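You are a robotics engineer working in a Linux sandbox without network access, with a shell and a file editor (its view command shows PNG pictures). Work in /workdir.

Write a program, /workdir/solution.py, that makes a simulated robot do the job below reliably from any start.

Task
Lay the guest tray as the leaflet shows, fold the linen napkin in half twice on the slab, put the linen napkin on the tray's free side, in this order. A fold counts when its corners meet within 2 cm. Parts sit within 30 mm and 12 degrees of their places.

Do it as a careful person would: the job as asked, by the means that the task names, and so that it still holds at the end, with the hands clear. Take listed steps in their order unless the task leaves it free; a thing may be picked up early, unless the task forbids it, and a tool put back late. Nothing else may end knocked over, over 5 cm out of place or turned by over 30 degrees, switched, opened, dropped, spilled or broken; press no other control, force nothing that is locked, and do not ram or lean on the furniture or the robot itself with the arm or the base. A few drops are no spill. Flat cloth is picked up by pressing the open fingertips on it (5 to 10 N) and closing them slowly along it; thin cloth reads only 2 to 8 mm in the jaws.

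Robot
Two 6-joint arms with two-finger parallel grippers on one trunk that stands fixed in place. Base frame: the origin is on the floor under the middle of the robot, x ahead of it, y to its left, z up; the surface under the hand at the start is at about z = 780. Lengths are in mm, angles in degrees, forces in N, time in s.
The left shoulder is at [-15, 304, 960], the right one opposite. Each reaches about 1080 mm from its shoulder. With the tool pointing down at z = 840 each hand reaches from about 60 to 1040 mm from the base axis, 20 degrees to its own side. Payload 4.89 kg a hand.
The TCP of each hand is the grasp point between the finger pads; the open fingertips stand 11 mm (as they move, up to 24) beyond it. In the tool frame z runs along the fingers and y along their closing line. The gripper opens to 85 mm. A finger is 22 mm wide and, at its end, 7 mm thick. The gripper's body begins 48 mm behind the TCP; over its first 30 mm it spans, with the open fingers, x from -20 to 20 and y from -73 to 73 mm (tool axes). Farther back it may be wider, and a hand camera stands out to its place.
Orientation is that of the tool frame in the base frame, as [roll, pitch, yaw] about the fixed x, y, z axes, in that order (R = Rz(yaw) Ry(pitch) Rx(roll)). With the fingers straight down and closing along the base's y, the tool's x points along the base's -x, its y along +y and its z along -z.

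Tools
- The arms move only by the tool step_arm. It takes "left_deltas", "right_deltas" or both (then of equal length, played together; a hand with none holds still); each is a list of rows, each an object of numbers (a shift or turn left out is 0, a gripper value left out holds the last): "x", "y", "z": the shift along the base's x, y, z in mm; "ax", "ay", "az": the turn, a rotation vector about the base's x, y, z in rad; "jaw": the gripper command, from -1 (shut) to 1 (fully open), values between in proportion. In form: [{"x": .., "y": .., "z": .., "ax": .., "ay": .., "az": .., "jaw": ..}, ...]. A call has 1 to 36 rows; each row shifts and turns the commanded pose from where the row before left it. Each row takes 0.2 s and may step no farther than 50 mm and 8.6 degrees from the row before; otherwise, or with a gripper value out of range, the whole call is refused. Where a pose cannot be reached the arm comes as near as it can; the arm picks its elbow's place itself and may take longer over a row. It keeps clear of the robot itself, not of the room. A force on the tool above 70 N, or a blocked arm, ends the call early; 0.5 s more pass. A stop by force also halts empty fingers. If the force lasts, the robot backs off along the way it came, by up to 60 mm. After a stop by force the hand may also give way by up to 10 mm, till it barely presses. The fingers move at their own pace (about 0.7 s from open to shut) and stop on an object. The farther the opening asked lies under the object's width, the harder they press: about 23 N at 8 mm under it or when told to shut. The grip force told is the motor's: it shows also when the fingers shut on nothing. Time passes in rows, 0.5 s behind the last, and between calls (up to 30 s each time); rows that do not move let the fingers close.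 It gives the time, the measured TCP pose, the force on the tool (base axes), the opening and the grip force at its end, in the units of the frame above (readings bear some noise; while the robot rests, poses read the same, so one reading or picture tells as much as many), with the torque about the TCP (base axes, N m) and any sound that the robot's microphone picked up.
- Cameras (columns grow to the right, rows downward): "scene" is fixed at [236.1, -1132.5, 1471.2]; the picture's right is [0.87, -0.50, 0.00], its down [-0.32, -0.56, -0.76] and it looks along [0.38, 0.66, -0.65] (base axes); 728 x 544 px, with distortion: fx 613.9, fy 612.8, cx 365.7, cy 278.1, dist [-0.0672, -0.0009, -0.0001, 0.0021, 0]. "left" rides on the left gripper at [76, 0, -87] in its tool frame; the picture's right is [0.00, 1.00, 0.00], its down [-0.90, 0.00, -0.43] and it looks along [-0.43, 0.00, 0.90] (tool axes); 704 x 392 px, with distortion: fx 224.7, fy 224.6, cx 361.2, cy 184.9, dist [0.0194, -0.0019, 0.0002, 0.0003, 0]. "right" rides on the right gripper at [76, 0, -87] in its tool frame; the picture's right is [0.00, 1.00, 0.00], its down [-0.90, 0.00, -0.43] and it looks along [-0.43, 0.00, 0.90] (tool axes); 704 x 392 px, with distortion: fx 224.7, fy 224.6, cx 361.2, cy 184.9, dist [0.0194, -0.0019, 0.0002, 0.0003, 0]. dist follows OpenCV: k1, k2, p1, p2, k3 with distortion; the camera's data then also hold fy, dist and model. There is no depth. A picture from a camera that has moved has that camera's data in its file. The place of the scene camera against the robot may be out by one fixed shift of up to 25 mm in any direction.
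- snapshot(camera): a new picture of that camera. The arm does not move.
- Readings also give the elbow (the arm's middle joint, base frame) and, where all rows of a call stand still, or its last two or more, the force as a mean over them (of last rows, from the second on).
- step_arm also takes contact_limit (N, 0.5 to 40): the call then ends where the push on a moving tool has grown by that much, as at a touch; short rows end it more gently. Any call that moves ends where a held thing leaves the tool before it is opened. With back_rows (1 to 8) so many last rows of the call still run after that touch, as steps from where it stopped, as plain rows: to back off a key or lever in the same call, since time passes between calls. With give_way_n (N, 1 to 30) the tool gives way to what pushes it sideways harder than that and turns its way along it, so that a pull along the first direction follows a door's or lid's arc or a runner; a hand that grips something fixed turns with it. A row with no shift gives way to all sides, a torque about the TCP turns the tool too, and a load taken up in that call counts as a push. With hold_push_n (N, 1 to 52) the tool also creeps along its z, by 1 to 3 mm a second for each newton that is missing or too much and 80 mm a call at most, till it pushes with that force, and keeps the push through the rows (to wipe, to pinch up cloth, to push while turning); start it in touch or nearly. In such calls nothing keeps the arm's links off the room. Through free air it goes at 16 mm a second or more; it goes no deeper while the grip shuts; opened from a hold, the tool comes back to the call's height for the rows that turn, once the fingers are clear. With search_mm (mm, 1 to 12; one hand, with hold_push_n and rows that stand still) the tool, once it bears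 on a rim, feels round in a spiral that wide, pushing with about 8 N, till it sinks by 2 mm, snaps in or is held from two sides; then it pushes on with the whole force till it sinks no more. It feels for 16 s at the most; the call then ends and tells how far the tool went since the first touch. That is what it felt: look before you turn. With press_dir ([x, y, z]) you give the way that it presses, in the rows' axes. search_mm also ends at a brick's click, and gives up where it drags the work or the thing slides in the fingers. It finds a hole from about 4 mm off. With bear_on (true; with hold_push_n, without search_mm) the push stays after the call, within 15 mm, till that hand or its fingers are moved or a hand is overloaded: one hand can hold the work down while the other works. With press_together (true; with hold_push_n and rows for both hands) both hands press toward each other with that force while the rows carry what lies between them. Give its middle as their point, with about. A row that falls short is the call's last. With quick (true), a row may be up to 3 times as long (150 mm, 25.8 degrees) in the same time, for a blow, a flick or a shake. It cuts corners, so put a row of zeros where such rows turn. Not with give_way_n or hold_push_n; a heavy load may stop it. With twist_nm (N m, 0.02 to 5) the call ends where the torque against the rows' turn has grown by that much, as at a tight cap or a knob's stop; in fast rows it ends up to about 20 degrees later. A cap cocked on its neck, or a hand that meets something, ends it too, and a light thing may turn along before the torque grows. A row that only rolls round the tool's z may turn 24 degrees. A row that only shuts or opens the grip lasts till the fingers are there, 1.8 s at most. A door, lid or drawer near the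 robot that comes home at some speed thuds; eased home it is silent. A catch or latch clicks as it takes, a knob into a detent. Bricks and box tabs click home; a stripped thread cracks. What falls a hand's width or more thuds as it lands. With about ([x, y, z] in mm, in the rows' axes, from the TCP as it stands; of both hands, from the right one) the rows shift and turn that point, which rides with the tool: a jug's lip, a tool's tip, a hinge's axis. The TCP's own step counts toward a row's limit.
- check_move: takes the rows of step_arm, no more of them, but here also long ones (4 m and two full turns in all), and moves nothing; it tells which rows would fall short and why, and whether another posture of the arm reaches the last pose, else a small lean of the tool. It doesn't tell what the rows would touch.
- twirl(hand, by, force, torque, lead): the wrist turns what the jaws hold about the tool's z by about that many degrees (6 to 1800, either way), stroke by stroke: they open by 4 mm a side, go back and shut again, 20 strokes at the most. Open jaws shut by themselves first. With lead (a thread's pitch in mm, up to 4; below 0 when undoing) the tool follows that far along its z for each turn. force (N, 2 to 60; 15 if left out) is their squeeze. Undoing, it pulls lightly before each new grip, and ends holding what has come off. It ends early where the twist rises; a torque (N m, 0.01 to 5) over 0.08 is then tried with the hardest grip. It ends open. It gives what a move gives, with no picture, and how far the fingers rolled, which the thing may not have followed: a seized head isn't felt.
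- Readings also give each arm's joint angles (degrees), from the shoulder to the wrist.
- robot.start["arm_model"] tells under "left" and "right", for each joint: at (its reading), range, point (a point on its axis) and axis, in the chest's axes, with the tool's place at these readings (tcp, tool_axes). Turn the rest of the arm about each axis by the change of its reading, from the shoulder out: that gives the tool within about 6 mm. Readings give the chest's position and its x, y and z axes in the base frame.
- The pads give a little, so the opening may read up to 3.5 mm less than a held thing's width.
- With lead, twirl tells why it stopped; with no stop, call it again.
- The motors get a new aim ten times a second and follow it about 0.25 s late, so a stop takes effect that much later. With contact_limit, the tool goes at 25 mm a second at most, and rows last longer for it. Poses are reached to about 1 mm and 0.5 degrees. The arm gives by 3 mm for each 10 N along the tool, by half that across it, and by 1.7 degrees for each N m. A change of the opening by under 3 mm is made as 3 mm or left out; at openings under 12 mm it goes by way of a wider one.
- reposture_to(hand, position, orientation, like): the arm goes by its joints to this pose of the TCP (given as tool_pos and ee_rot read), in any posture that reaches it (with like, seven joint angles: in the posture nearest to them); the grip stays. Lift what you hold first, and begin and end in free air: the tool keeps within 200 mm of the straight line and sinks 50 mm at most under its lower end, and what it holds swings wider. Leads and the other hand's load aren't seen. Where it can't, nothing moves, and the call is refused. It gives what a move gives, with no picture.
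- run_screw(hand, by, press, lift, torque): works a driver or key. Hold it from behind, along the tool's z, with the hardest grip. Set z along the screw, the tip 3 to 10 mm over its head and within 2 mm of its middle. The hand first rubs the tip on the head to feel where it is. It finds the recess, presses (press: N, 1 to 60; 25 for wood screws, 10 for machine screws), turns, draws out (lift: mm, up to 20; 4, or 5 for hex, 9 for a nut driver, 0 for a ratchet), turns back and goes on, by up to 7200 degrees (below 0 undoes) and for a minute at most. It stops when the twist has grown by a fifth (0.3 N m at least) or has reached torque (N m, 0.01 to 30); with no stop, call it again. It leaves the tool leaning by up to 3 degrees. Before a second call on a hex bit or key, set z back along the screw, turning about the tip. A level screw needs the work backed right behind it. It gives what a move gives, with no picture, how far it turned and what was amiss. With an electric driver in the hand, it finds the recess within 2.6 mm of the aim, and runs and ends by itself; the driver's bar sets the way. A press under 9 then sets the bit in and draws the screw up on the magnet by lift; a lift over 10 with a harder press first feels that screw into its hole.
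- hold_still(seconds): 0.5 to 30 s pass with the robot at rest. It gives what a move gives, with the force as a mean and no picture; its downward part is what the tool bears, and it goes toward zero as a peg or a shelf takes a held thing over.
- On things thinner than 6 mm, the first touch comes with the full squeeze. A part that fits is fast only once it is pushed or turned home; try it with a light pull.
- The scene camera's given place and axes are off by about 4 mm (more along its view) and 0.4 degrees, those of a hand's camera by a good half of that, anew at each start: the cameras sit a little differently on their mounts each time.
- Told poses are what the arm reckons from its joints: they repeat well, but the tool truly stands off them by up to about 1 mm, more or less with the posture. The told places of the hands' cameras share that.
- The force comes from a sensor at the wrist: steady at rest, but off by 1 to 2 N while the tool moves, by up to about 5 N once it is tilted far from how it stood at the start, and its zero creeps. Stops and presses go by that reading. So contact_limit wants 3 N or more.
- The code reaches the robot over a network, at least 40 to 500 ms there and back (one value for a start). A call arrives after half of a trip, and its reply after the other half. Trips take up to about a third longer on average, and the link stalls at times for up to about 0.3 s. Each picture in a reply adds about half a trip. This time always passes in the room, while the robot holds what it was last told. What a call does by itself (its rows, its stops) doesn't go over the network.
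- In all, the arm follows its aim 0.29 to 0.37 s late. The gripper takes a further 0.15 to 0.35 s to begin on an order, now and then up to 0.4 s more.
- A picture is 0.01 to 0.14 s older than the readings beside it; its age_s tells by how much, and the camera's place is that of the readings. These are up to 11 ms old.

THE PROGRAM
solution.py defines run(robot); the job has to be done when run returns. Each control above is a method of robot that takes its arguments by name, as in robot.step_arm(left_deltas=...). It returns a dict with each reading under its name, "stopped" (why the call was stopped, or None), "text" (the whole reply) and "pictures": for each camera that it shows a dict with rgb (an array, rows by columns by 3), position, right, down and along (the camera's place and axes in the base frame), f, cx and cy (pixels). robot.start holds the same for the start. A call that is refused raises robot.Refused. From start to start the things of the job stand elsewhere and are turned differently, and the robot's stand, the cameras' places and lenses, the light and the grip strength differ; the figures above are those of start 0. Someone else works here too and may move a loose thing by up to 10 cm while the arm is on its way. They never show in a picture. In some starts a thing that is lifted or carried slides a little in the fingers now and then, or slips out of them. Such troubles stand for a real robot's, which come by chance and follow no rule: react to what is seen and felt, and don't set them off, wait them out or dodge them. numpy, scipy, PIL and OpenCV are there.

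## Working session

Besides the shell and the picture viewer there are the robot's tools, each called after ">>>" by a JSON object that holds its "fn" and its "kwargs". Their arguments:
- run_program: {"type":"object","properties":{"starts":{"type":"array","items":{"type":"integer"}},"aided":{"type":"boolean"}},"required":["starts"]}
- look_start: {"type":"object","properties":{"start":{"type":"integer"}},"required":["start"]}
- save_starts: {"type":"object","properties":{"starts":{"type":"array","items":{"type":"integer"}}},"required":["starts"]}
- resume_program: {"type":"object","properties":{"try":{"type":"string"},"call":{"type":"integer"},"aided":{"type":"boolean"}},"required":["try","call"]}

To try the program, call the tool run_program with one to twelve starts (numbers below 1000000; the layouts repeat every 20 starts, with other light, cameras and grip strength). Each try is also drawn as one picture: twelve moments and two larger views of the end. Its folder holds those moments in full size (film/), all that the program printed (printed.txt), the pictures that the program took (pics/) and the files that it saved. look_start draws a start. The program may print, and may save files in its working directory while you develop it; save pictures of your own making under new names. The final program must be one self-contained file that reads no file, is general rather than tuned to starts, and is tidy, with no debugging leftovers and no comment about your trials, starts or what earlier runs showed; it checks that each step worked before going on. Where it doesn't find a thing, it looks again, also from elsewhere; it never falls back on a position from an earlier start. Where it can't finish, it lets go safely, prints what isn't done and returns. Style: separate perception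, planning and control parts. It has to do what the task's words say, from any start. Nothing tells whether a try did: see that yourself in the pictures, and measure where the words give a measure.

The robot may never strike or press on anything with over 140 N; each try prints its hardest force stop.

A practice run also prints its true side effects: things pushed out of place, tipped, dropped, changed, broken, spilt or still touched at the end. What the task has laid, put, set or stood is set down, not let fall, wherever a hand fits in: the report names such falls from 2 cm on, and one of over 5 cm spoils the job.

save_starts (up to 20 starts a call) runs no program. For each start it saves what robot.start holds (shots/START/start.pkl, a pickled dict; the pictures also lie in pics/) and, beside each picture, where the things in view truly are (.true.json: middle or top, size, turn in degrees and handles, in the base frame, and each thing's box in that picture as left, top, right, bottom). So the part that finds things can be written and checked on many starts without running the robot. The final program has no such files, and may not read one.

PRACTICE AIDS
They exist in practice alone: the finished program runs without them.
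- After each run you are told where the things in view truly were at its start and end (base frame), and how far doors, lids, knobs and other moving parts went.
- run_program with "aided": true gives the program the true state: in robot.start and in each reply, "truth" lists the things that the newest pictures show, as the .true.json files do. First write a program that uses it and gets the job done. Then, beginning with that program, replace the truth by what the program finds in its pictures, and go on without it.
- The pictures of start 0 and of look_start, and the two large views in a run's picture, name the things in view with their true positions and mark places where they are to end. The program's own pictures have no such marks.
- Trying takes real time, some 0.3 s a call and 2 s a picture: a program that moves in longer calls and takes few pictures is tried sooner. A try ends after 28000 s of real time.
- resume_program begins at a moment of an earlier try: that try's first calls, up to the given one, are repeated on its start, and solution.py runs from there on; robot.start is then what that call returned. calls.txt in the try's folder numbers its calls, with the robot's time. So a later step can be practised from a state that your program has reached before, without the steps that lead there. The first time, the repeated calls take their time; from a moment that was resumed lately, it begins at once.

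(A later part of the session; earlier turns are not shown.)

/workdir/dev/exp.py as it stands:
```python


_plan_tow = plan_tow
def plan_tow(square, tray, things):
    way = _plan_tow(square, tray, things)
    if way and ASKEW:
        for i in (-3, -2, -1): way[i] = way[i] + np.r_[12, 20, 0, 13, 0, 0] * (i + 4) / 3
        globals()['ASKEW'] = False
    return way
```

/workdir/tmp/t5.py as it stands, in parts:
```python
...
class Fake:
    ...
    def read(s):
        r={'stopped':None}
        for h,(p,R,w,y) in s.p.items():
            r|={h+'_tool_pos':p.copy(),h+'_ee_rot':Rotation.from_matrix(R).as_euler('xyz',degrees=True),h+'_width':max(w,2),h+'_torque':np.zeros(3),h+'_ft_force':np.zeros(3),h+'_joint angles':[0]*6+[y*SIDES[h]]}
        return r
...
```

```bash
cd /workdir && cat build.sh && wc -l src/* dev/variants.py dev/exp.py dev/wrap.py && cat dev/variants.py dev/wrap.py && python -c "import ast;ast.parse(open('solution.py').read())"
```

```text
#!/bin/bash
# ./build.sh          final file;  ./build.sh dev   with logging wrapper and dev/variants.py
cd /workdir; cat src/*.py > solution.py
if [ "$1" = dev ]; then cat dev/variants.py dev/exp.py dev/wrap.py >> solution.py; rm -f tmp/v/*; fi
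python -m py_compile solution.py && wc -l solution.py
  104 src/a_common.py
  220 src/b_perception.py
  107 src/c_cloth_view.py
  246 src/d_planning.py
  230 src/e_cloth_plan.py
  155 src/f_control.py
  222 src/g_tray.py
  272 src/h_napkin.py
   29 dev/variants.py
    9 dev/exp.py
  113 dev/wrap.py
 1707 total
VARIANTS = [dict(ASKEW=i in (2, 7)) for i in range(12)]
RESUME, SNAP, AT, CAP, VIEWS = None, False, (392., 38.), 930, False
FAST = False


def _survey(s):
    T = s.arms.readings['truth']; cups = []
    for t in T:
        k = {v: k for k, v in _NAME.items()}.get(t['name']) or ('napkin' if 'napkin' in t['name'] else None)
        if not k or k == 'leaflet': continue
        c, y = np.array(t['centre'][:2]), t.get('yaw', 0)
        if k == 'cup': cups.append(Thing(k, c - 13.5 * towards(y), y))
        else: s.known[k] = Thing(k, c, y - 90 * (k == 'creamer') - 180 * (k == 'tray' and y > 0))
    s.known['cup 1'], s.known['cup 2'] = sorted(cups, key=lambda c: -c.xy[1])
    s.known['surroundings'] = replace(s.tray, kind='surroundings')
    s.find_leaflet()
    for h in HANDS: s.known['saucer'] = s.calibrate(h, s.known['saucer'])
    for k in ('cup 2', 'creamer', 'tea cake', 'rice cake'): LEAFLET.pop(k)
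if FAST: Table.survey = _survey


def _resume(robot):
    arms = Arms(robot); table = Table(arms)
    tray = Thing('tray', np.array([437., -347.]), -90)
    table.known = {'tray': tray, 'surroundings': replace(tray, kind='surroundings', xy=tray.xy + (0, 40)), 'leaflet': Thing('leaflet', np.array([778., -259.]), -95)}
    for n, (uv, t) in dict(LEAFLET).items(): table.known[n] = Thing(n.rstrip(' 12'), tray.point(*uv), -90 + t, 783)
    arms.camera_offsets = {'left': np.array([-1.3, -1.9, 0]), 'right': np.array([3, 1.9, 0])}
    napkin = Napkin(arms, table); napkin.spine = -90
    globals()[RESUME](napkin, *([] if napkin.look(np.array(AT), 330) else []))


# ================= development wrapper (never in the final file)
import pickle, os, time, traceback
np.set_printoptions(precision=1, suppress=True, linewidth=250)
_log = open('log.txt', 'w', buffering=1); _S = {'n': 0, 'truth': [], 'clock': 0, 'tag': '', 'ev': []}
def L(*a): print(f"[{_S['clock']:.0f}]", *a, file=_log)
def _nap():
    n = [t for t in _S['truth'] if t['name'] == 'linen napkin']
    return np.array(n[0]['own_corners']).round().astype(int).tolist() if n else None
class _Robot:
    def __init__(s, r): s.r = r; s.start = r.start; s.Refused = r.Refused; s.last = r.start
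    def _seen(s, r):
        _S['clock'] = r.get('clock', _S['clock']); _S['truth'] = r.get('truth') or _S['truth']; return r
    def step_arm(s, **k):
        r = s._seen(s.r.step_arm(**k)); s.last = r
        hs = [h for h in HANDS if h + '_deltas' in k]
        _S['ev'].append((_S['clock'], _S['tag'], {h: (r[h + '_tool_pos'], r[h + '_ee_rot'], r[h + '_width']) for h in hs}, _nap()))
        if 'hold_push_n' in k: L('      push', len(k[hs[0] + '_deltas']), [(r[h + '_width'], round(r[h + '_ft_force'][2], 1)) for h in hs])
        if r['stopped'] and 'as was asked' not in r['stopped']: L('STOPPED', r['stopped'][:150])
        for l in r['text'].split('\n'):
            if 'short by' in l or 'sound' in l.lower() or 'microphone' in l: L('TEXT', l[:200])
        return r
    def snapshot(s, camera):
        r = s._seen(s.r.snapshot(camera=camera)); _S['n'] += 1
        pickle.dump((r['pictures'][camera], r.get('truth'), {k: v for k, v in s.last.items() if k.startswith(camera)}), open(f"p{_S['n']:03d}_{camera}_{_S['tag'].replace(' ', '_')}.pkl", 'wb'))
        return r
def _hook(owner, name, before=None, after=None, tag=None):
    f = owner[name] if isinstance(owner, dict) else getattr(owner, name)
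    def g(*a, **k):
        old = _S['tag']
        if tag: _S['tag'] = tag(*a) if callable(tag) else tag
        if before: before(*a, **k)
        try: r = f(*a, **k)
        finally: _S['tag'] = old
        if after: after(r, *a, **k)
        return r
    owner.__setitem__(name, g) if isinstance(owner, dict) else setattr(owner, name, g)
_NAME = {'tray': 'guest tray', 'cup': 'teacup', 'creamer': 'creamer', 'saucer': 'tea saucer', 'tea cake': 'wrapped tea cake', 'rice cake': 'wrapped rice cake', 'leaflet': 'leaflet'}
def _err(f):
    out = []
    for t in _S['truth']:
        if t['name'] != _NAME.get(f.kind): continue
        c = np.array(t['centre'][:2]); y = t['yaw']
        if f.kind == 'cup': c = c - 13.5 * towards(y)
        if f.kind == 'creamer': y -= 90
        if f.kind == 'leaflet': c = c - 96 * towards(y + 90)
        out.append((length(c - f.xy), f"err {f.xy - c} {wrap(f.turn - y, 360 if f.kind in ('cup', 'creamer') else 180):.0f} tilt {t.get('tilt')}"))
    return f'{f.xy} {f.turn:.0f} s{f.score:.2f} ' + (min(out)[1] if out else '')
G = globals()
_hook(Table, 'examine', after=lambda r, s, n, g: L('examine', n, r, _err(s.known[n]) if r else g.xy))
_hook(Table, 'confirm_tray', after=lambda r, s: L('tray', r, _err(s.tray)), tag='tray')
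_hook(Table, 'find_leaflet', after=lambda r, s: L('leaflet', _err(s.known['leaflet']) if 'leaflet' in s.known else None), tag='leaflet')
_hook(Table, 'search', before=lambda s, n, *a: L('search', n), tag='search')
_hook(G, 'refine', after=lambda r, v, t: L('  pre', _err(r), 'moved', length(r.xy - t.xy).round(1)) if _S['tag'].startswith('carry') else None)
_hook(Table, 'calibrate', after=lambda r, s, h, t: L('calibrated', h, s.arms.camera_offsets[h], _err(r)))
_hook(G, 'plan_carry', after=lambda r, *a: L('  plan', r[0], r[1][0], r[1][-1], len(r[1])))
_hook(G, 'carry_part', before=lambda a, t, n: L('carry', n), tag=lambda a, t, n: 'carry ' + n)
_hook(G, 'lay_part', tag=lambda a, t, n: n, after=lambda r, a, t, n: L('LAID', n, t.tray.local(t.known[n].xy), round(wrap(t.known[n].turn - t.tray.turn))))
_hook(G, 'transit', after=lambda r, *a: L('  transit room', round(r[1]), {h: p[-1] for h, p in r[0].items()}) if r[1] < 4 else None)
def _moved(r, s, paths, *a, **k):
    e = max(length(s.pose(h)[:3] - p[-1][:3]) for h, p in paths.items())
    if 'contact_limit' in k: L('    guarded', r, [(s.pose(h)[:3] - p[-1][:3]).round(1).tolist() for h, p in paths.items()], [s.opening(h) for h in paths])
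    elif e > 3: L('    off', round(e, 1), r, {h: (s.pose(h) - p[-1]).round(1).tolist() for h, p in paths.items()})
_hook(Arms, 'move', after=_moved)
_hook(Arms, 'pinch', after=lambda r, s, hs, *a: L('  pinch', [s.opening(h) for h in hs], _nap()))
_hook(Arms, 'bite', after=lambda r, s, hs, *a: L('    bite', [s.opening(h) for h in hs], _nap()))
_hook(Arms, 'raise_ridge', after=lambda r, s, hs, *a: L('    bite', [s.opening(h) for h in hs], _nap()))
_hook(Napkin, 'carry', after=lambda r, s, d, **k: L('  laid', r, [s.arms.opening(h) for h in d.grips], _nap(), 'W', _worst()))
def _worst():
    C = np.array(_nap() or [[0, 0, 0]], float); return length(C[:, None] - C).max().round()
def _drape(s, d, *a, **k):
    L('DRAPE', _S['tag'], {h: np.array(g).round().tolist() for h, g in d.grips.items()}, 'tail', round(d.tail), 'end', d.end, 'head', round(d.heading), 'hang', round(d.hang), 'room', np.array(d.merit(s.things)))
    _S['ev'].append((_S['clock'], 'DRAPE', _S['n'], _S['tag'], d.__dict__.copy()))
_hook(Napkin, 'carry', before=_drape)
_hook(Napkin, 'stroke', before=lambda s, c, n, o: L('  stroke', c, round(n), o))
class _Late(Failure): pass
def _cap(s, d):
    if _S['clock'] > CAP: raise _Late('dev time cap')
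_hook(Napkin, 'lay_out', before=_cap)
def _looked(r, s, *a, **k):
    try: b, h = r.rectangle(); x = f'rect {b.xy} {b.turn:.1f} {2 * h} gaps {r.gaps(corners_of(b, h))}'
    except Exception: x = ''
    L('  seen', _S['n'], f'area {r.area / 275 ** 2:.2f}', r.whole, x, _nap())
_hook(Napkin, 'look', after=_looked)
for _n in ('spread', 'iron', 'fold_once', 'fold_again', 'serve'): _hook(Napkin, _n, tag=_n, after=lambda r, s, n=_n: L('DONE', n, r, f'sb{s.setbacks}', _nap(), 'W', _worst()))
_hook(Napkin, 'tow', before=lambda s, *a: _S.update(f2=1), after=lambda r, s, *a: L('  towed', _nap(), 'W', _worst(), _top()))
_hook(Silhouette, 'overhangs', after=lambda r, s, a: L('    over', round(a), r, s.whole))
_hook(Napkin, 'curled_corners', after=lambda r, s, l: L('  curls', [(c.round().tolist(), round(h)) for c, h in r], _nap()))
_hook(Napkin, 'slide', after=lambda r, s, *a: L('  slid', _nap(), 'W', _worst()))
def _top(): return [(t['top_z'] - 780, [c[2] - 780 for c in t['corners']]) for t in _S['truth'] if t['name'] == 'linen napkin']
def _snap(arms, name, hands=HANDS):
    if _S['tag'] not in ('fold_again', 'serve') or not _S.get('f2'): return
    L('      >', name, [(arms.opening(h), arms.readings[h + '_grip_force']) for h in HANDS], _nap(), 'W', _worst(), 'top', _top())
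    _S['k'] = _S.get('k', 0) + 1
    for h in hands if SNAP else ():
        cv2.imwrite(f"s{_S['k']:02d}_{h}_{name}.jpg", arms.robot.r.snapshot(camera=h)['pictures'][h]['rgb'][:, :, ::-1])
_hook(Napkin, 'carry', before=lambda s, d, **k: _S.update(f2=_S['tag'] == 'fold_again'))
_hook(Arms, 'grip', before=lambda s, hs, w: _snap(s, f'pre{w:.0f}', hs if 4 < w < 5 else ()), after=lambda r, s, hs, w: _snap(s, f'grip{w:.0f}', hs if w < 5 and _S['tag'] == 'fold_again' else ()))
_hook(Drape, 'laying', before=lambda d, *a: _snap(_S['arms'], 'hang') if _S.get('carry') else None)
_hook(Arms, 'gather', after=lambda r, s, *a: _S.update(carry=1, arms=s))
_hook(Napkin, 'carry', after=lambda *a, **k: _S.update(carry=0))
_run = run
def run(robot):
    start = os.path.basename(os.getcwd())
    for i in range(1000):
        try: os.close(os.open(f'/workdir/tmp/v/{i}', os.O_CREAT | os.O_EXCL)); break
        except (FileExistsError): pass
        except OSError: i = 0; break
    v = VARIANTS[i % len(VARIANTS)]; G.update(v); L('variant', i, {k: str(x).replace(' ', '').replace(',', '_').strip('()') for k, x in v.items()}, start)
    try: (_resume if RESUME else _run)(_Robot(robot))
    except Exception: L(traceback.format_exc()); print('crash', traceback.format_exc()[-300:])
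    pickle.dump(_S['ev'], open('events.pkl', 'wb')); L('END cpu', round(time.process_time()))
```

```bash
cd /workdir && cat src/h_napkin.py
```

```text
# ---------------------------------------------------------------- the job: the napkin

class Napkin:
    """Spreads, folds and serves the napkin, and looks at it after every move."""

    def __init__(self, arms, table):
        self.arms, self.table = arms, table
        self.seen, self.draped, self.setbacks = None, False, 0
        # The directions in which the cloth's own corners and the spine of its second fold lie.
        self.corner_side, self.spine = 90, None

    @property
    def things(self):
        return self.table.things("napkin")

    @property
    def bench(self):
        return bench_of(self.table.tray)

    @property
    def leeway(self):
        """By how much the checks ease toward what the job allows, once the cloth has been handled a lot."""
        return np.clip(0.6 * (self.setbacks - 3), 0, 4)

    def look(self, xy, distance=400, **manner):
        table = self.table
        for _ in range(3):
            view = table.look_at(xy, distance, ahead=0.17, **manner)
            seen = napkin_silhouette(view, xy, 300, table.foot_at(xy, "napkin"), table.is_slab)
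            if seen and seen.whole:
                break
            if not seen:
                table.overviews.clear()
                table.search("napkin", xy)
            xy, distance = seen.centre if seen else table.known["napkin"].xy, 470
        if not seen:
            raise Failure("the napkin is not to be seen")
        self.seen, table.known["napkin"] = seen, Thing("napkin", seen.centre)
        return seen

    def measure(self):
        """The napkin's rectangle from two opposite sides, which cancels the camera's offset."""
        (first, half), (second, other_half) = (self.look(self.seen.centre, 380, hand="left", yaw=yaw).rectangle()
                                               for yaw in (90, -90))
        turn = first.turn + wrap(second.turn - first.turn, 90) / 2
        return replace(first, xy=(first.xy + second.xy) / 2, turn=turn), (half + other_half) / 2

    def curled_corners(self, limit):
        """The corners that stand up, as told by how far they shift between views from two sides."""
        box, half = self.seen.rectangle()
        along = 90 + wrap(box.turn, 90)
        views = [self.table.look_at(box.xy + aside * towards(along), 390, ahead=0.17, yaw=along - 90) for aside in (-190, 190)]
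        seen = [napkin_silhouette(view, box.xy, 300, allowed=self.table.is_slab) for view in views]
        if not all(seen):
            return []
        parallax = (views[1].position - views[0].position)[:2] @ towards(along) / (views[0].position[2] - SLAB)
        heights = (seen[0].overhangs(along) - seen[1].overhangs(along)) * CORNER_SIGNS[:, 0] / parallax
        corners = corners_of(replace(box, turn=along), half if abs(wrap(box.turn - along, 180)) < 45 else half[::-1])
        return [(corner, height) for corner, height in zip(corners, heights) if height > limit]

    def carry(self, drape, stretch=False):
        """Pinch, lift and lay the cloth. Returns the hands that laid it and still hold it."""
        arms, hands = self.arms, list(drape.grips)

        def follow(way, **options):
            return arms.move({hand: [poses[hand] for poses in way] for hand in hands}, **options)

        if not arms.travel(drape.hover(SLAB + 70), self.things, drape.bite):
            return []
        follow([drape.hover(SLAB + 6)], step=20)
        if not (arms.pinch(drape.slackening()) if drape.bite == BITE else arms.gather(hands)):
            return []
        more = -drape.slack
        if not (follow(drape.lifting(more)[:1], step=20) and arms.holding(hands)):
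            follow([drape.poses(drape.middle, SLAB + 12, 0, more)], step=20)
            return []
        if follow(drape.lifting(more)[1:], step=30) and arms.holding(hands) and stretch:
            follow(drape.lifting(345 - drape.span)[-1:], step=1.6, contact_limit=3.5)
            more = length(fingertips(arms.pose(hands[0])) - fingertips(arms.pose(hands[1]))) - drape.span - 8
            follow(drape.lifting(more)[-1:])
        for _ in hands:
            if not any(arms.holding([hand]) for hand in hands) or follow(drape.laying(more), step=22):
                break
        return [hand for hand in hands if arms.holding([hand])]

    def set_tips_down(self, hands, centre):
        """Set held tips down moving inward, and stroke them out, so that they are not tucked under."""
        paths, shifts = {}, {}
        for hand in hands:
            p = self.arms.pose(hand)
            tip, closing = fingertips(p), towards(p[3] + 90)
            out = closing * np.clip(1.5 * (closing @ towards(bearing(tip - centre))), -1, 1)
            lean = towards(p[3]) * (towards(p[3]) @ p[4:])
            paths[hand] = [tip_pose(tip - back * out, SLAB + z, p[3], lean) for back, z in ((0, 18), (14, 5))]
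            shifts[hand] = 39 * out
        self.arms.move(paths, step=6)
        self.arms.smooth(shifts, 0, 50)

    def let_go(self, drape, laid):
        self.arms.withdraw(drape.grips, 35)
        if laid:
            self.draped, self.corner_side = True, drape.heading + 180
        self.look(drape.laid_centre if laid else self.seen.centre)

    def lay_out(self, drape):
        holding = self.carry(drape, stretch=len(drape.grips) == 2)
        if holding:
            self.set_tips_down(holding, drape.laid_centre)
        else:
            self.arms.grip(drape.grips, 30)
        self.let_go(drape, bool(holding))

    def blunt_corners(self, limit):
        """The corners that the cloth does not fill, each with its gap."""
        corners = corners_of(*self.seen.rectangle())
        return [(corner, gap) for corner, gap in zip(corners, self.seen.gaps(corners)) if gap > limit]

    def stroke(self, corner, inset, opening):
        inward = bearing(self.seen.centre - corner)
        for hand, above in plan_stroke(corner + inset * towards(inward), inward, self.things).items():
            self.arms.travel({hand: above}, self.things, opening)
            self.arms.move({hand: [raised(above, -62)]}, step=20)
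            self.arms.smooth({hand: max(inset - 42, 10) * towards(inward + 180)}, opening, 70, 6)
            self.arms.withdraw([hand], 30)

    def press_curls(self, limit):
        """Stroke corners down that stand up; True if none is left."""
        for _ in range(2):
            corners = self.curled_corners(limit + self.leeway)
            if not corners:
                return True
            for corner, _ in corners:
                self.stroke(corner, 35, 0)
            self.look(self.seen.centre)
        return not self.curled_corners(limit + 2 + self.leeway)

    def iron(self):
        """Stroke the corners out; True if the napkin then lies flat and square."""
        for inset, opening, limit in ((52, 0, 7), (40, 26, 9), (35, 0, 9)):
            corners = self.blunt_corners(limit)
            for corner, gap in corners:
                self.stroke(corner, max(inset, 2 * gap + 10), opening)
            if corners:
                self.look(self.seen.centre)
            if not self.lies_open() or self.blunt_corners(22) and opening:
                return False

        def is_square():
            return self.has_shape((NAPKIN, NAPKIN), 13, 12, 9)

        return is_square() and self.press_curls(8) and is_square()

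    def lies_open(self):
        return self.seen.area > 0.86 * NAPKIN ** 2 and self.seen.rectangle()[1][1] > NAPKIN / 2 - 12

    def spread(self):
        """Hang the napkin by tips until it lies open: what trails behind a drape is a true corner."""
        spreads = 0
        for _ in range(20):
            on_bench = self.draped and length(self.seen.centre - self.bench) < 200
            if on_bench and self.lies_open():
                if self.iron():
                    return
                self.setbacks += 1
            drape = plan_turning_over(self.seen, self.bench, self.things) if self.lies_open() else None
            tips = sorted(self.seen.tips(), key=lambda tip: tip.angle / 3 - tip.xy @ towards(self.corner_side))
            if not drape and on_bench and tips and (spreads < 4 or self.seen.area > 0.7 * NAPKIN ** 2):
                drape = plan_spread(self.seen, tips[0], self.bench, self.things)
            spreads = spreads + 1 if drape else 0
            self.lay_out(drape or plan_hang(self.seen, tips, self.bench, self.things))
        raise Failure("the napkin does not lie open")

    def has_shape(self, sides, under, over, gap):
        """Whether the napkin was last seen as a full rectangle with about these sides."""
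        excess = 2 * self.seen.rectangle()[1] - sides
        return max(-excess.min() - under, excess.max() - over) < self.leeway and not self.blunt_corners(gap + self.leeway)

    def fold_once(self):
        drape = plan_first_fold(*self.measure(), self.corner_side, self.bench, self.things)
        if not drape:
            return False
        holding = self.carry(drape)
        self.arms.grip(HANDS, 30)
        self.let_go(drape, bool(holding))
        return len(holding) == 2 and self.has_shape((NAPKIN, NAPKIN / 2), 10, 8, 10) and self.press_curls(10)

    def fold_again(self):
        self.table.check_tray()
        drape = plan_second_fold(*self.measure(), self.table.tray, self.things)
        if not drape:
            return False
        holding = self.carry(drape)
        self.arms.grip(HANDS, 20)
        self.arms.withdraw(HANDS, 50)
        if not holding:
            self.look(self.seen.centre)
            return False
        self.draped, self.spine = False, drape.heading
        self.corner_side = self.spine + 135 * np.sign(wrap(self.corner_side - self.spine))
        self.look_at_square(drape.laid_centre)
        return len(holding) == 2 and self.is_folded(5.5)

    def look_at_square(self, xy):
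        """The twice folded napkin, its turn pointing to its spine."""
        box, _ = self.look(xy, 230, hand="right", yaw=self.spine).rectangle()
        return replace(box, turn=self.spine + wrap(box.turn - self.spine, 90), foot=self.table.foot_at(box.xy, "napkin"))

    def is_folded(self, gap):
        """Plies that are out of register widen the square and leave gaps at its corners."""
        return self.has_shape((NAPKIN / 2, NAPKIN / 2), 6.5, 10, gap)

    def tow(self, grasp, *way):
        """Draw the napkin along the way by a pleat. Returns where its middle should then be."""
        arms = self.arms
        arms.travel({"right": raised(grasp, 46)}, self.things, PLEAT)
        arms.move({"right": [grasp]}, step=15)
        if arms.pleat("right") and arms.haul("right", way):
            arms.smooth({"right": np.zeros(2)}, 12, PLEAT + 16, 6)
        else:
            arms.grip(["right"], 30)
        middle = fingertips(arms.pose("right")) - (NAPKIN / 4 - PLEAT_INSET) * towards(self.spine)
        arms.withdraw(["right"], 50)
        return middle

    def slide(self, first, last):
        arms = self.arms
        arms.travel({"right": raised(first, 46)}, self.things, BITE)
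        arms.move({"right": [first]}, step=15)
        arms.press({"right": rows_between(in_steps([[first, last]], 6, 3)[0]) + [row()] * 2}, 5)
        arms.withdraw(["right"], 50)
        return self.table.tray.point(*FREE_SIDE)

    def serve(self):
        """Bring the folded napkin to the tray's free side; True if it lies there, still folded."""
        table, xy = self.table, self.seen.centre
        for attempt in range(6):
            table.check_tray()
            square = self.look_at_square(xy)
            off, askew = length(table.tray.local(square.xy) - FREE_SIDE), abs(wrap(square.turn - table.tray.turn))
            if off < 19 + attempt and askew < 8.5 + attempt / 2:
                return self.is_folded(6.5)
            plan, act = (plan_slide, self.slide) if off < 80 else (plan_tow, self.tow)
            way = self.has_shape((NAPKIN / 2, NAPKIN / 2), 20, 16, 16) and plan(square, table.tray, self.things)
            if not way:
                break
            xy = act(*way)
        return False

    def fold_and_serve(self):
        self.look(self.table.known["napkin"].xy, 360)
        for _ in range(9):
            self.spread()
            if self.fold_once() and self.fold_again() and self.serve():
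                return
            self.setbacks += 1
        raise Failure("the napkin's corners do not meet")


def run(robot):
    arms = Arms(robot)
    table = Table(arms)
    steps = {"laying the tray": lambda: lay_tray(arms, table),
             "folding the napkin and putting it on the tray": Napkin(arms, table).fold_and_serve,
             "the last check of the tray": lambda: check_laid_tray(arms, table)}
    try:
        for name, step in list(steps.items()):
            step()
            del steps[name]
    except (Failure, robot.Refused) as trouble:
        print(f"Stopped: {trouble}. Not done: {'; '.join(steps)}.")
        arms.set_down()
    arms.travel({}, table.things())
```

>>> {"fn": "run_program", "kwargs": {"starts": [108,109,110,111,112,113,114,115,116,117,118,119], "aided": true}}

```text
start 108: the program ran to its end; ended at 960 s after 375 calls; force stops 0; side effects: none; picture: runs/077_start108/film.png
truly, at the start (base frame, mm): guest tray middle [603.0, -409.0, 792.0], turned -90.0 degrees; teacup middle [859.0, -739.0, 811.0], turned -11.0 degrees; teacup middle [746.0, -103.0, 811.0], turned 82.0 degrees; creamer middle [811.0, -572.0, 813.0], turned -91.0 degrees; tea saucer middle [538.0, -57.0, 791.0], turned -152.0 degrees; wrapped tea cake middle [806.0, -428.0, 791.0], turned -65.0 degrees; wrapped rice cake middle [795.0, -322.0, 791.0], turned -83.0 degrees; linen napkin middle [552.0, -858.0, 795.0], its own corners [[554.0, -838.0, 781.0], [499.0, -932.0, 781.0], [666.0, -919.0, 781.0], [602.0, -734.0, 781.0]], 33% lying open; slab top [920.0, -300.0, 780.0], turned -90.0 degrees; tray's free side top [555.0, -324.0, 782.0], turned -90.0 degrees
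truly, at the end (base frame, mm): guest tray middle [603.0, -409.0, 792.0], turned -90.0 degrees; teacup middle [686.0, -429.0, 814.0], turned 90.0 degrees; teacup middle [685.0, -301.0, 814.0], turned 90.0 degrees; creamer middle [691.0, -535.0, 816.0], turned -92.0 degrees; tea saucer middle [545.0, -497.0, 794.0], turned -153.0 degrees; wrapped tea cake middle [544.0, -497.0, 800.0], turned -90.0 degrees; wrapped rice cake middle [542.0, -499.0, 822.0], turned -90.0 degrees; linen napkin middle [657.0, 53.0, 782.0], its own corners [[795.0, 176.0, 783.0], [544.0, 203.0, 782.0], [511.0, -68.0, 781.0], [780.0, -91.0, 781.0]], 94% lying open; slab top [920.0, -300.0, 780.0], turned -90.0 degrees; tray's free side top [555.0, -324.0, 782.0], turned -90.0 degrees
Stopped: dev time cap. Not done: folding the napkin and putting it on the tray; the last check of the tray.

start 109: the program ran to its end; ended at 752 s after 302 calls; force stops 0; side effects: none; picture: runs/077_start109/film.png
truly, at the start (base frame, mm): guest tray middle [536.0, -309.0, 792.0], turned -91.0 degrees; teacup middle [735.0, -615.0, 811.0], turned -172.0 degrees; teacup middle [695.0, 8.0, 811.0], turned 36.0 degrees; creamer middle [736.0, -473.0, 813.0], turned -90.0 degrees; tea saucer middle [469.0, 29.0, 791.0], turned -97.0 degrees; wrapped tea cake middle [767.0, -316.0, 791.0], turned -92.0 degrees; wrapped rice cake middle [768.0, -223.0, 791.0], turned -83.0 degrees; linen napkin middle [495.0, -755.0, 796.0], its own corners [[508.0, -749.0, 781.0], [493.0, -846.0, 781.0], [491.0, -715.0, 815.0], [525.0, -618.0, 781.0]], 24% lying open; slab top [870.0, -200.0, 780.0], turned -90.0 degrees; tray's free side top [489.0, -224.0, 782.0], turned -91.0 degrees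; leaflet middle [912.0, -239.0, 913.0], turned -91.0 degrees
truly, at the end (base frame, mm): guest tray middle [536.0, -309.0, 792.0], turned -91.0 degrees; teacup middle [617.0, -328.0, 814.0], turned 91.0 degrees; teacup middle [618.0, -201.0, 814.0], turned 92.0 degrees; creamer middle [620.0, -435.0, 816.0], turned -91.0 degrees; tea saucer middle [479.0, -394.0, 794.0], turned -98.0 degrees; wrapped tea cake middle [478.0, -394.0, 800.0], turned -90.0 degrees; wrapped rice cake middle [481.0, -394.0, 822.0], turned -91.0 degrees; linen napkin middle [489.0, -224.0, 786.0], its own corners [[557.0, -167.0, 785.0], [555.0, -161.0, 791.0], [556.0, -162.0, 790.0], [555.0, -164.0, 788.0]], 25% lying open; tray's free side top [489.0, -224.0, 782.0], turned -91.0 degrees; large cup middle [689.0, 508.0, 814.0], turned 58.0 degrees

start 110: the program ran to its end; ended at 982 s after 392 calls; force stops 0; side effects: none; picture: runs/077_start110/film.png
truly, at the start (base frame, mm): guest tray middle [551.0, -388.0, 792.0], turned -91.0 degrees; teacup middle [753.0, -684.0, 811.0], turned -162.0 degrees; teacup middle [673.0, -100.0, 811.0], turned 8.0 degrees; creamer middle [784.0, -572.0, 813.0], turned -91.0 degrees; tea saucer middle [512.0, -51.0, 791.0], turned -89.0 degrees; wrapped tea cake middle [755.0, -424.0, 791.0], turned -76.0 degrees; wrapped rice cake middle [756.0, -347.0, 791.0], turned -86.0 degrees; linen napkin middle [498.0, -812.0, 796.0], its own corners [[506.0, -797.0, 784.0], [470.0, -892.0, 781.0], [526.0, -900.0, 781.0], [556.0, -686.0, 781.0]], 33% lying open; tray's free side top [504.0, -303.0, 782.0], turned -91.0 degrees
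truly, at the end (base frame, mm): guest tray middle [551.0, -388.0, 792.0], turned -91.0 degrees; teacup middle [637.0, -408.0, 814.0], turned 88.0 degrees; teacup middle [638.0, -280.0, 814.0], turned 89.0 degrees; creamer middle [638.0, -517.0, 816.0], turned -91.0 degrees; tea saucer middle [496.0, -470.0, 794.0], turned -88.0 degrees; wrapped tea cake middle [495.0, -470.0, 800.0], turned -91.0 degrees; wrapped rice cake middle [494.0, -473.0, 822.0], turned -91.0 degrees; linen napkin middle [614.0, 64.0, 783.0], its own corners [[499.0, 168.0, 789.0], [504.0, 161.0, 781.0], [620.0, -87.0, 781.0], [598.0, -79.0, 781.0]], 50% lying open; slab top [870.0, -300.0, 780.0], turned -90.0 degrees; tray's free side top [504.0, -303.0, 782.0], turned -91.0 degrees; large cup middle [689.0, 408.0, 814.0], turned 58.0 degrees
Stopped: dev time cap. Not done: folding the napkin and putting it on the tray; the last check of the tray.

start 111: the program ran to its end; ended at 1063 s after 444 calls; force stops 0; side effects: none; picture: runs/077_start111/film.png
truly, at the start (base frame, mm): guest tray middle [473.0, -260.0, 792.0], turned -87.0 degrees; teacup middle [723.0, -552.0, 811.0], turned 174.0 degrees; teacup middle [597.0, 56.0, 811.0], turned 74.0 degrees; creamer middle [724.0, -418.0, 813.0], turned -87.0 degrees; tea saucer middle [403.0, 127.0, 791.0], turned 173.0 degrees; wrapped tea cake middle [695.0, -326.0, 791.0], turned -115.0 degrees; wrapped rice cake middle [677.0, -197.0, 791.0], turned -72.0 degrees; linen napkin middle [514.0, -637.0, 796.0], its own corners [[534.0, -640.0, 781.0], [491.0, -723.0, 781.0], [582.0, -656.0, 789.0], [584.0, -527.0, 781.0]], 30% lying open; slab top [820.0, -150.0, 780.0], turned -90.0 degrees; tray's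 free side top [420.0, -177.0, 782.0], turned -87.0 degrees; tower post middle [580.0, -890.0, 894.0], turned -90.0 degrees; tower post middle [580.0, -945.0, 894.0], turned -90.0 degrees; filter stone middle [470.0, -920.0, 799.0], turned -90.0 degrees; tank lid middle [385.0, -965.0, 796.0], turned -90.0 degrees; leaflet middle [913.0, -205.0, 913.0], turned -102.0 degrees; leaf chamber middle [580.0, -1015.0, 828.0], turned -90.0 degrees
truly, at the end (base frame, mm): guest tray middle [473.0, -260.0, 792.0], turned -87.0 degrees; teacup middle [560.0, -277.0, 814.0], turned 94.0 degrees; teacup middle [552.0, -148.0, 814.0], turned 90.0 degrees; creamer middle [572.0, -379.0, 816.0], turned -90.0 degrees; tea saucer middle [425.0, -351.0, 794.0], turned 174.0 degrees; wrapped tea cake middle [426.0, -351.0, 800.0], turned -88.0 degrees; wrapped rice cake middle [424.0, -353.0, 822.0], turned -88.0 degrees; linen napkin middle [414.0, -180.0, 789.0], its own corners [[352.0, -123.0, 784.0], [363.0, -126.0, 783.0], [349.0, -121.0, 787.0], [356.0, -116.0, 784.0]], 24% lying open; tray's free side top [420.0, -177.0, 782.0], turned -87.0 degrees

start 112: the program ran to its end; ended at 943 s after 333 calls; force stops 0; side effects: none; picture: runs/077_start112/film.png
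truly, at the start (base frame, mm): guest tray middle [553.0, -246.0, 792.0], turned -88.0 degrees; teacup middle [728.0, -561.0, 811.0], turned -149.0 degrees; teacup middle [620.0, 65.0, 811.0], turned -4.0 degrees; creamer middle [762.0, -368.0, 813.0], turned -80.0 degrees; tea saucer middle [441.0, 88.0, 791.0], turned -82.0 degrees; wrapped tea cake middle [759.0, -275.0, 791.0], turned -71.0 degrees; wrapped rice cake middle [752.0, -194.0, 791.0], turned -103.0 degrees; linen napkin middle [473.0, -698.0, 797.0], its own corners [[512.0, -692.0, 782.0], [492.0, -789.0, 789.0], [532.0, -675.0, 789.0], [481.0, -579.0, 781.0]], 25% lying open; slab top [870.0, -150.0, 780.0], turned -90.0 degrees; tray's free side top [502.0, -163.0, 782.0], turned -88.0 degrees; tower post middle [630.0, -890.0, 894.0], turned -90.0 degrees; filter stone middle [520.0, -920.0, 799.0], turned -90.0 degrees; tower post middle [630.0, -945.0, 894.0], turned -90.0 degrees; tank lid middle [435.0, -965.0, 796.0], turned -90.0 degrees
truly, at the end (base frame, mm): guest tray middle [553.0, -246.0, 792.0], turned -88.0 degrees; teacup middle [634.0, -263.0, 814.0], turned 95.0 degrees; teacup middle [631.0, -134.0, 814.0], turned 92.0 degrees; creamer middle [644.0, -371.0, 816.0], turned -85.0 degrees; tea saucer middle [499.0, -333.0, 794.0], turned -81.0 degrees; wrapped tea cake middle [501.0, -333.0, 800.0], turned -88.0 degrees; wrapped rice cake middle [505.0, -333.0, 822.0], turned -88.0 degrees; linen napkin middle [538.0, 204.0, 786.0], its own corners [[489.0, 149.0, 806.0], [550.0, 157.0, 783.0], [697.0, 270.0, 781.0], [450.0, 343.0, 785.0]], 57% lying open; slab top [870.0, -150.0, 780.0], turned -90.0 degrees; tray's free side top [502.0, -163.0, 782.0], turned -88.0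 degrees; large cup middle [689.0, 558.0, 814.0], turned 58.0 degrees
Stopped: dev time cap. Not done: folding the napkin and putting it on the tray; the last check of the tray.

start 113: the program ran to its end; ended at 960 s after 418 calls; force stops 0; side effects: none; picture: runs/077_start113/film.png
truly, at the start (base frame, mm): guest tray middle [423.0, -254.0, 792.0], turned -91.0 degrees; teacup middle [682.0, -530.0, 811.0], turned 30.0 degrees; teacup middle [584.0, 78.0, 811.0], turned -141.0 degrees; creamer middle [673.0, -397.0, 813.0], turned -97.0 degrees; tea saucer middle [376.0, 71.0, 791.0], turned -99.0 degrees; wrapped tea cake middle [650.0, -278.0, 791.0], turned -77.0 degrees; wrapped rice cake middle [647.0, -212.0, 791.0], turned -85.0 degrees; linen napkin middle [398.0, -676.0, 796.0], its own corners [[424.0, -671.0, 789.0], [412.0, -775.0, 790.0], [445.0, -647.0, 807.0], [420.0, -561.0, 781.0]], 26% lying open; slab top [770.0, -150.0, 780.0], turned -90.0 degrees; tray's free side top [377.0, -168.0, 782.0], turned -91.0 degrees; leaflet middle [853.0, -183.0, 913.0], turned -89.0 degrees
truly, at the end (base frame, mm): guest tray middle [423.0, -254.0, 792.0], turned -91.0 degrees; teacup middle [507.0, -276.0, 814.0], turned 90.0 degrees; teacup middle [511.0, -148.0, 814.0], turned 87.0 degrees; creamer middle [508.0, -381.0, 816.0], turned -93.0 degrees; tea saucer middle [366.0, -340.0, 794.0], turned -99.0 degrees; wrapped tea cake middle [366.0, -340.0, 800.0], turned -92.0 degrees; wrapped rice cake middle [366.0, -340.0, 822.0], turned -92.0 degrees; linen napkin middle [471.0, 207.0, 786.0], its own corners [[531.0, 85.0, 781.0], [496.0, 124.0, 781.0], [530.0, 319.0, 781.0], [535.0, 333.0, 783.0]], 44%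 lying open; slab top [770.0, -150.0, 780.0], turned -90.0 degrees; tray's free side top [377.0, -168.0, 782.0], turned -91.0 degrees; large cup middle [589.0, 558.0, 814.0], turned 58.0 degrees; tower post middle [530.0, -890.0, 894.0], turned -90.0 degrees
Stopped: dev time cap. Not done: folding the napkin and putting it on the tray; the last check of the tray.

start 114: the program ran to its end; ended at 941 s after 338 calls; force stops 0; side effects: none; picture: runs/077_start114/film.png
truly, at the start (base frame, mm): guest tray middle [442.0, -304.0, 792.0], turned -95.0 degrees; teacup middle [629.0, -612.0, 811.0], turned -171.0 degrees; teacup middle [569.0, 32.0, 811.0], turned 89.0 degrees; creamer middle [675.0, -427.0, 813.0], turned -93.0 degrees; tea saucer middle [393.0, 28.0, 791.0], turned -168.0 degrees; wrapped tea cake middle [669.0, -317.0, 791.0], turned -74.0 degrees; wrapped rice cake middle [650.0, -230.0, 791.0], turned -105.0 degrees; linen napkin middle [400.0, -723.0, 796.0], its own corners [[407.0, -714.0, 780.0], [394.0, -804.0, 781.0], [443.0, -699.0, 817.0], [447.0, -589.0, 781.0]], 25% lying open; slab top [770.0, -200.0, 780.0], turned -90.0 degrees; tray's free side top [401.0, -215.0, 782.0], turned -95.0 degrees
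truly, at the end (base frame, mm): guest tray middle [442.0, -304.0, 792.0], turned -95.0 degrees; teacup middle [523.0, -331.0, 814.0], turned 89.0 degrees; teacup middle [535.0, -203.0, 814.0], turned 85.0 degrees; creamer middle [519.0, -438.0, 816.0], turned -98.0 degrees; tea saucer middle [380.0, -389.0, 794.0], turned -167.0 degrees; wrapped tea cake middle [379.0, -389.0, 800.0], turned -94.0 degrees; wrapped rice cake middle [378.0, -392.0, 822.0], turned -94.0 degrees; linen napkin middle [568.0, 170.0, 783.0], its own corners [[699.0, 37.0, 781.0], [699.0, 249.0, 788.0], [450.0, 228.0, 787.0], [434.0, 45.0, 781.0]], 84% lying open; slab top [770.0, -200.0, 780.0], turned -90.0 degrees; tray's free side top [401.0, -215.0, 782.0], turned -95.0 degrees; large cup middle [589.0, 508.0, 814.0], turned 58.0 degrees
Stopped: dev time cap. Not done: folding the napkin and putting it on the tray; the last check of the tray.

start 115: the program ran to its end; ended at 560 s after 263 calls; force stops 0; side effects: none; picture: runs/077_start115/film.png
truly, at the start (base frame, mm): guest tray middle [450.0, -360.0, 792.0], turned -90.0 degrees; teacup middle [661.0, -660.0, 811.0], turned -167.0 degrees; teacup middle [606.0, -30.0, 811.0], turned -50.0 degrees; creamer middle [664.0, -523.0, 813.0], turned -103.0 degrees; tea saucer middle [404.0, 18.0, 791.0], turned -155.0 degrees; wrapped tea cake middle [641.0, -431.0, 791.0], turned -78.0 degrees; wrapped rice cake middle [648.0, -305.0, 791.0], turned -65.0 degrees; linen napkin middle [384.0, -791.0, 795.0], its own corners [[404.0, -777.0, 781.0], [395.0, -881.0, 793.0], [427.0, -880.0, 781.0], [414.0, -658.0, 781.0]], 29% lying open; slab top [770.0, -250.0, 780.0], turned -90.0 degrees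; tray's free side top [402.0, -275.0, 782.0], turned -90.0 degrees; leaflet middle [813.0, -354.0, 913.0], turned -89.0 degrees
truly, at the end (base frame, mm): guest tray middle [450.0, -360.0, 792.0], turned -90.0 degrees; teacup middle [532.0, -380.0, 814.0], turned 91.0 degrees; teacup middle [534.0, -250.0, 814.0], turned 91.0 degrees; creamer middle [542.0, -484.0, 816.0], turned -91.0 degrees; tea saucer middle [394.0, -439.0, 794.0], turned -155.0 degrees; wrapped tea cake middle [394.0, -438.0, 800.0], turned -91.0 degrees; wrapped rice cake middle [397.0, -437.0, 822.0], turned -90.0 degrees; linen napkin middle [401.0, -272.0, 786.0], its own corners [[468.0, -208.0, 786.0], [463.0, -207.0, 785.0], [466.0, -208.0, 785.0], [468.0, -209.0, 789.0]], 25% lying open; tray's free side top [402.0, -275.0, 782.0], turned -90.0 degrees; large cup middle [589.0, 458.0, 814.0], turned 58.0 degrees

start 116: the program ran to its end; ended at 541 s after 240 calls; force stops 0; side effects: none; picture: runs/077_start116/film.png
truly, at the start (base frame, mm): guest tray middle [579.0, -305.0, 792.0], turned -91.0 degrees; teacup middle [774.0, -620.0, 811.0], turned -161.0 degrees; teacup middle [734.0, -8.0, 811.0], turned -90.0 degrees; creamer middle [784.0, -423.0, 813.0], turned -85.0 degrees; tea saucer middle [514.0, 51.0, 791.0], turned -159.0 degrees; wrapped tea cake middle [771.0, -321.0, 791.0], turned -89.0 degrees; wrapped rice cake middle [789.0, -246.0, 791.0], turned -109.0 degrees; linen napkin middle [582.0, -690.0, 795.0], its own corners [[603.0, -702.0, 781.0], [565.0, -776.0, 781.0], [703.0, -705.0, 781.0], [608.0, -558.0, 781.0]], 30% lying open; slab top [920.0, -200.0, 780.0], turned -90.0 degrees; tray's free side top [532.0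, -219.0, 782.0], turned -91.0 degrees
truly, at the end (base frame, mm): guest tray middle [579.0, -305.0, 792.0], turned -91.0 degrees; teacup middle [662.0, -324.0, 814.0], turned 90.0 degrees; teacup middle [666.0, -196.0, 814.0], turned 86.0 degrees; creamer middle [666.0, -432.0, 816.0], turned -91.0 degrees; tea saucer middle [525.0, -392.0, 794.0], turned -158.0 degrees; wrapped tea cake middle [528.0, -391.0, 801.0], turned -91.0 degrees; wrapped rice cake middle [530.0, -390.0, 823.0], turned -92.0 degrees; linen napkin middle [535.0, -215.0, 786.0], its own corners [[595.0, -144.0, 785.0], [593.0, -144.0, 784.0], [599.0, -153.0, 787.0], [598.0, -148.0, 786.0]], 26% lying open; tray's free side top [532.0, -219.0, 782.0], turned -91.0 degrees; large cup middle [739.0, 508.0, 814.0], turned 58.0 degrees

start 117: the program ran to its end; ended at 640 s after 285 calls; force stops 0; side effects: none; picture: runs/077_start117/film.png
truly, at the start (base frame, mm): guest tray middle [517.0, -289.0, 792.0], turned 90.0 degrees; teacup middle [792.0, -575.0, 811.0], turned -169.0 degrees; teacup middle [664.0, 25.0, 811.0], turned 172.0 degrees; creamer middle [755.0, -437.0, 813.0], turned -102.0 degrees; tea saucer middle [456.0, 57.0, 791.0], turned 4.0 degrees; wrapped tea cake middle [749.0, -360.0, 791.0], turned -85.0 degrees; wrapped rice cake middle [750.0, -235.0, 791.0], turned -124.0 degrees; linen napkin middle [532.0, -724.0, 795.0], its own corners [[559.0, -722.0, 781.0], [536.0, -809.0, 781.0], [528.0, -675.0, 804.0], [583.0, -598.0, 781.0]], 23% lying open; slab top [870.0, -200.0, 780.0], turned -90.0 degrees; tray's free side top [565.0, -373.0, 782.0], turned 90.0 degrees
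truly, at the end (base frame, mm): guest tray middle [517.0, -289.0, 792.0], turned 90.0 degrees; teacup middle [598.0, -309.0, 814.0], turned 95.0 degrees; teacup middle [599.0, -180.0, 814.0], turned 89.0 degrees; creamer middle [604.0, -417.0, 816.0], turned -96.0 degrees; tea saucer middle [458.0, -373.0, 794.0], turned 1.0 degrees; wrapped tea cake middle [460.0, -373.0, 800.0], turned -91.0 degrees; wrapped rice cake middle [462.0, -372.0, 822.0], turned -90.0 degrees; linen napkin middle [463.0, -198.0, 786.0], its own corners [[391.0, -139.0, 784.0], [398.0, -130.0, 785.0], [395.0, -136.0, 786.0], [395.0, -142.0, 787.0]], 26% lying open; slab top [870.0, -200.0, 780.0], turned -90.0 degrees; tray's free side top [468.0, -204.0, 782.0], turned -90.0 degrees; large cup middle [689.0, 508.0, 814.0], turned 58.0 degrees

start 118: the program ran to its end; ended at 957 s after 357 calls; force stops 0; side effects: none; picture: runs/077_start118/film.png
truly, at the start (base frame, mm): guest tray middle [550.0, -410.0, 792.0], turned -90.0 degrees; teacup middle [736.0, -693.0, 811.0], turned 4.0 degrees; teacup middle [691.0, -99.0, 811.0], turned 88.0 degrees; creamer middle [781.0, -527.0, 813.0], turned -98.0 degrees; tea saucer middle [512.0, -33.0, 791.0], turned 64.0 degrees; wrapped tea cake middle [742.0, -445.0, 791.0], turned -99.0 degrees; wrapped rice cake middle [750.0, -350.0, 791.0], turned -87.0 degrees; linen napkin middle [466.0, -808.0, 797.0], its own corners [[482.0, -803.0, 781.0], [461.0, -896.0, 807.0], [534.0, -883.0, 802.0], [496.0, -676.0, 781.0]], 31% lying open; slab top [870.0, -300.0, 780.0], turned -90.0 degrees; tray's free side top [502.0, -325.0, 782.0], turned -90.0 degrees
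truly, at the end (base frame, mm): guest tray middle [550.0, -410.0, 792.0], turned -90.0 degrees; teacup middle [633.0, -429.0, 814.0], turned 92.0 degrees; teacup middle [631.0, -300.0, 814.0], turned 93.0 degrees; creamer middle [635.0, -537.0, 816.0], turned -92.0 degrees; tea saucer middle [493.0, -492.0, 794.0], turned 63.0 degrees; wrapped tea cake middle [498.0, -491.0, 801.0], turned -90.0 degrees; wrapped rice cake middle [500.0, -491.0, 823.0], turned -90.0 degrees; linen napkin middle [577.0, 14.0, 782.0], its own corners [[439.0, 149.0, 781.0], [704.0, 152.0, 784.0], [716.0, -118.0, 781.0], [446.0, -119.0, 797.0]], 99% lying open; slab top [870.0, -300.0, 780.0], turned -90.0 degrees; tray's free side top [502.0, -325.0, 782.0], turned -90.0 degrees; large cup middle [689.0, 408.0, 814.0], turned 58.0 degrees
Stopped: dev time cap. Not done: folding the napkin and putting it on the tray; the last check of the tray.

start 119: the program ran to its end; ended at 852 s after 363 calls; force stops 0; side effects: none; picture: runs/077_start119/film.png
truly, at the start (base frame, mm): guest tray middle [559.0, -271.0, 792.0], turned -92.0 degrees; teacup middle [816.0, -636.0, 811.0], turned 23.0 degrees; teacup middle [675.0, 36.0, 811.0], turned 7.0 degrees; creamer middle [760.0, -450.0, 813.0], turned -90.0 degrees; tea saucer middle [503.0, 74.0, 791.0], turned 9.0 degrees; wrapped tea cake middle [765.0, -357.0, 791.0], turned -67.0 degrees; wrapped rice cake middle [758.0, -216.0, 791.0], turned -84.0 degrees; linen napkin middle [463.0, -717.0, 797.0], its own corners [[481.0, -715.0, 781.0], [433.0, -794.0, 781.0], [510.0, -808.0, 781.0], [509.0, -584.0, 782.0]], 33% lying open; slab top [870.0, -200.0, 780.0], turned -90.0 degrees; tray's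 free side top [514.0, -185.0, 782.0], turned -92.0 degrees; tower post middle [630.0, -940.0, 894.0], turned -90.0 degrees
truly, at the end (base frame, mm): guest tray middle [559.0, -271.0, 792.0], turned -92.0 degrees; teacup middle [641.0, -294.0, 814.0], turned 92.0 degrees; teacup middle [646.0, -166.0, 814.0], turned 92.0 degrees; creamer middle [638.0, -405.0, 816.0], turned -92.0 degrees; tea saucer middle [504.0, -356.0, 794.0], turned 8.0 degrees; wrapped tea cake middle [506.0, -356.0, 800.0], turned -92.0 degrees; wrapped rice cake middle [507.0, -357.0, 822.0], turned -92.0 degrees; linen napkin middle [512.0, -184.0, 787.0], its own corners [[459.0, -116.0, 784.0], [465.0, -129.0, 784.0], [449.0, -116.0, 789.0], [456.0, -117.0, 790.0]], 25% lying open; slab top [870.0, -200.0, 780.0], turned -90.0 degrees; tray's free side top [514.0, -185.0, 782.0], turned -92.0 degrees
```

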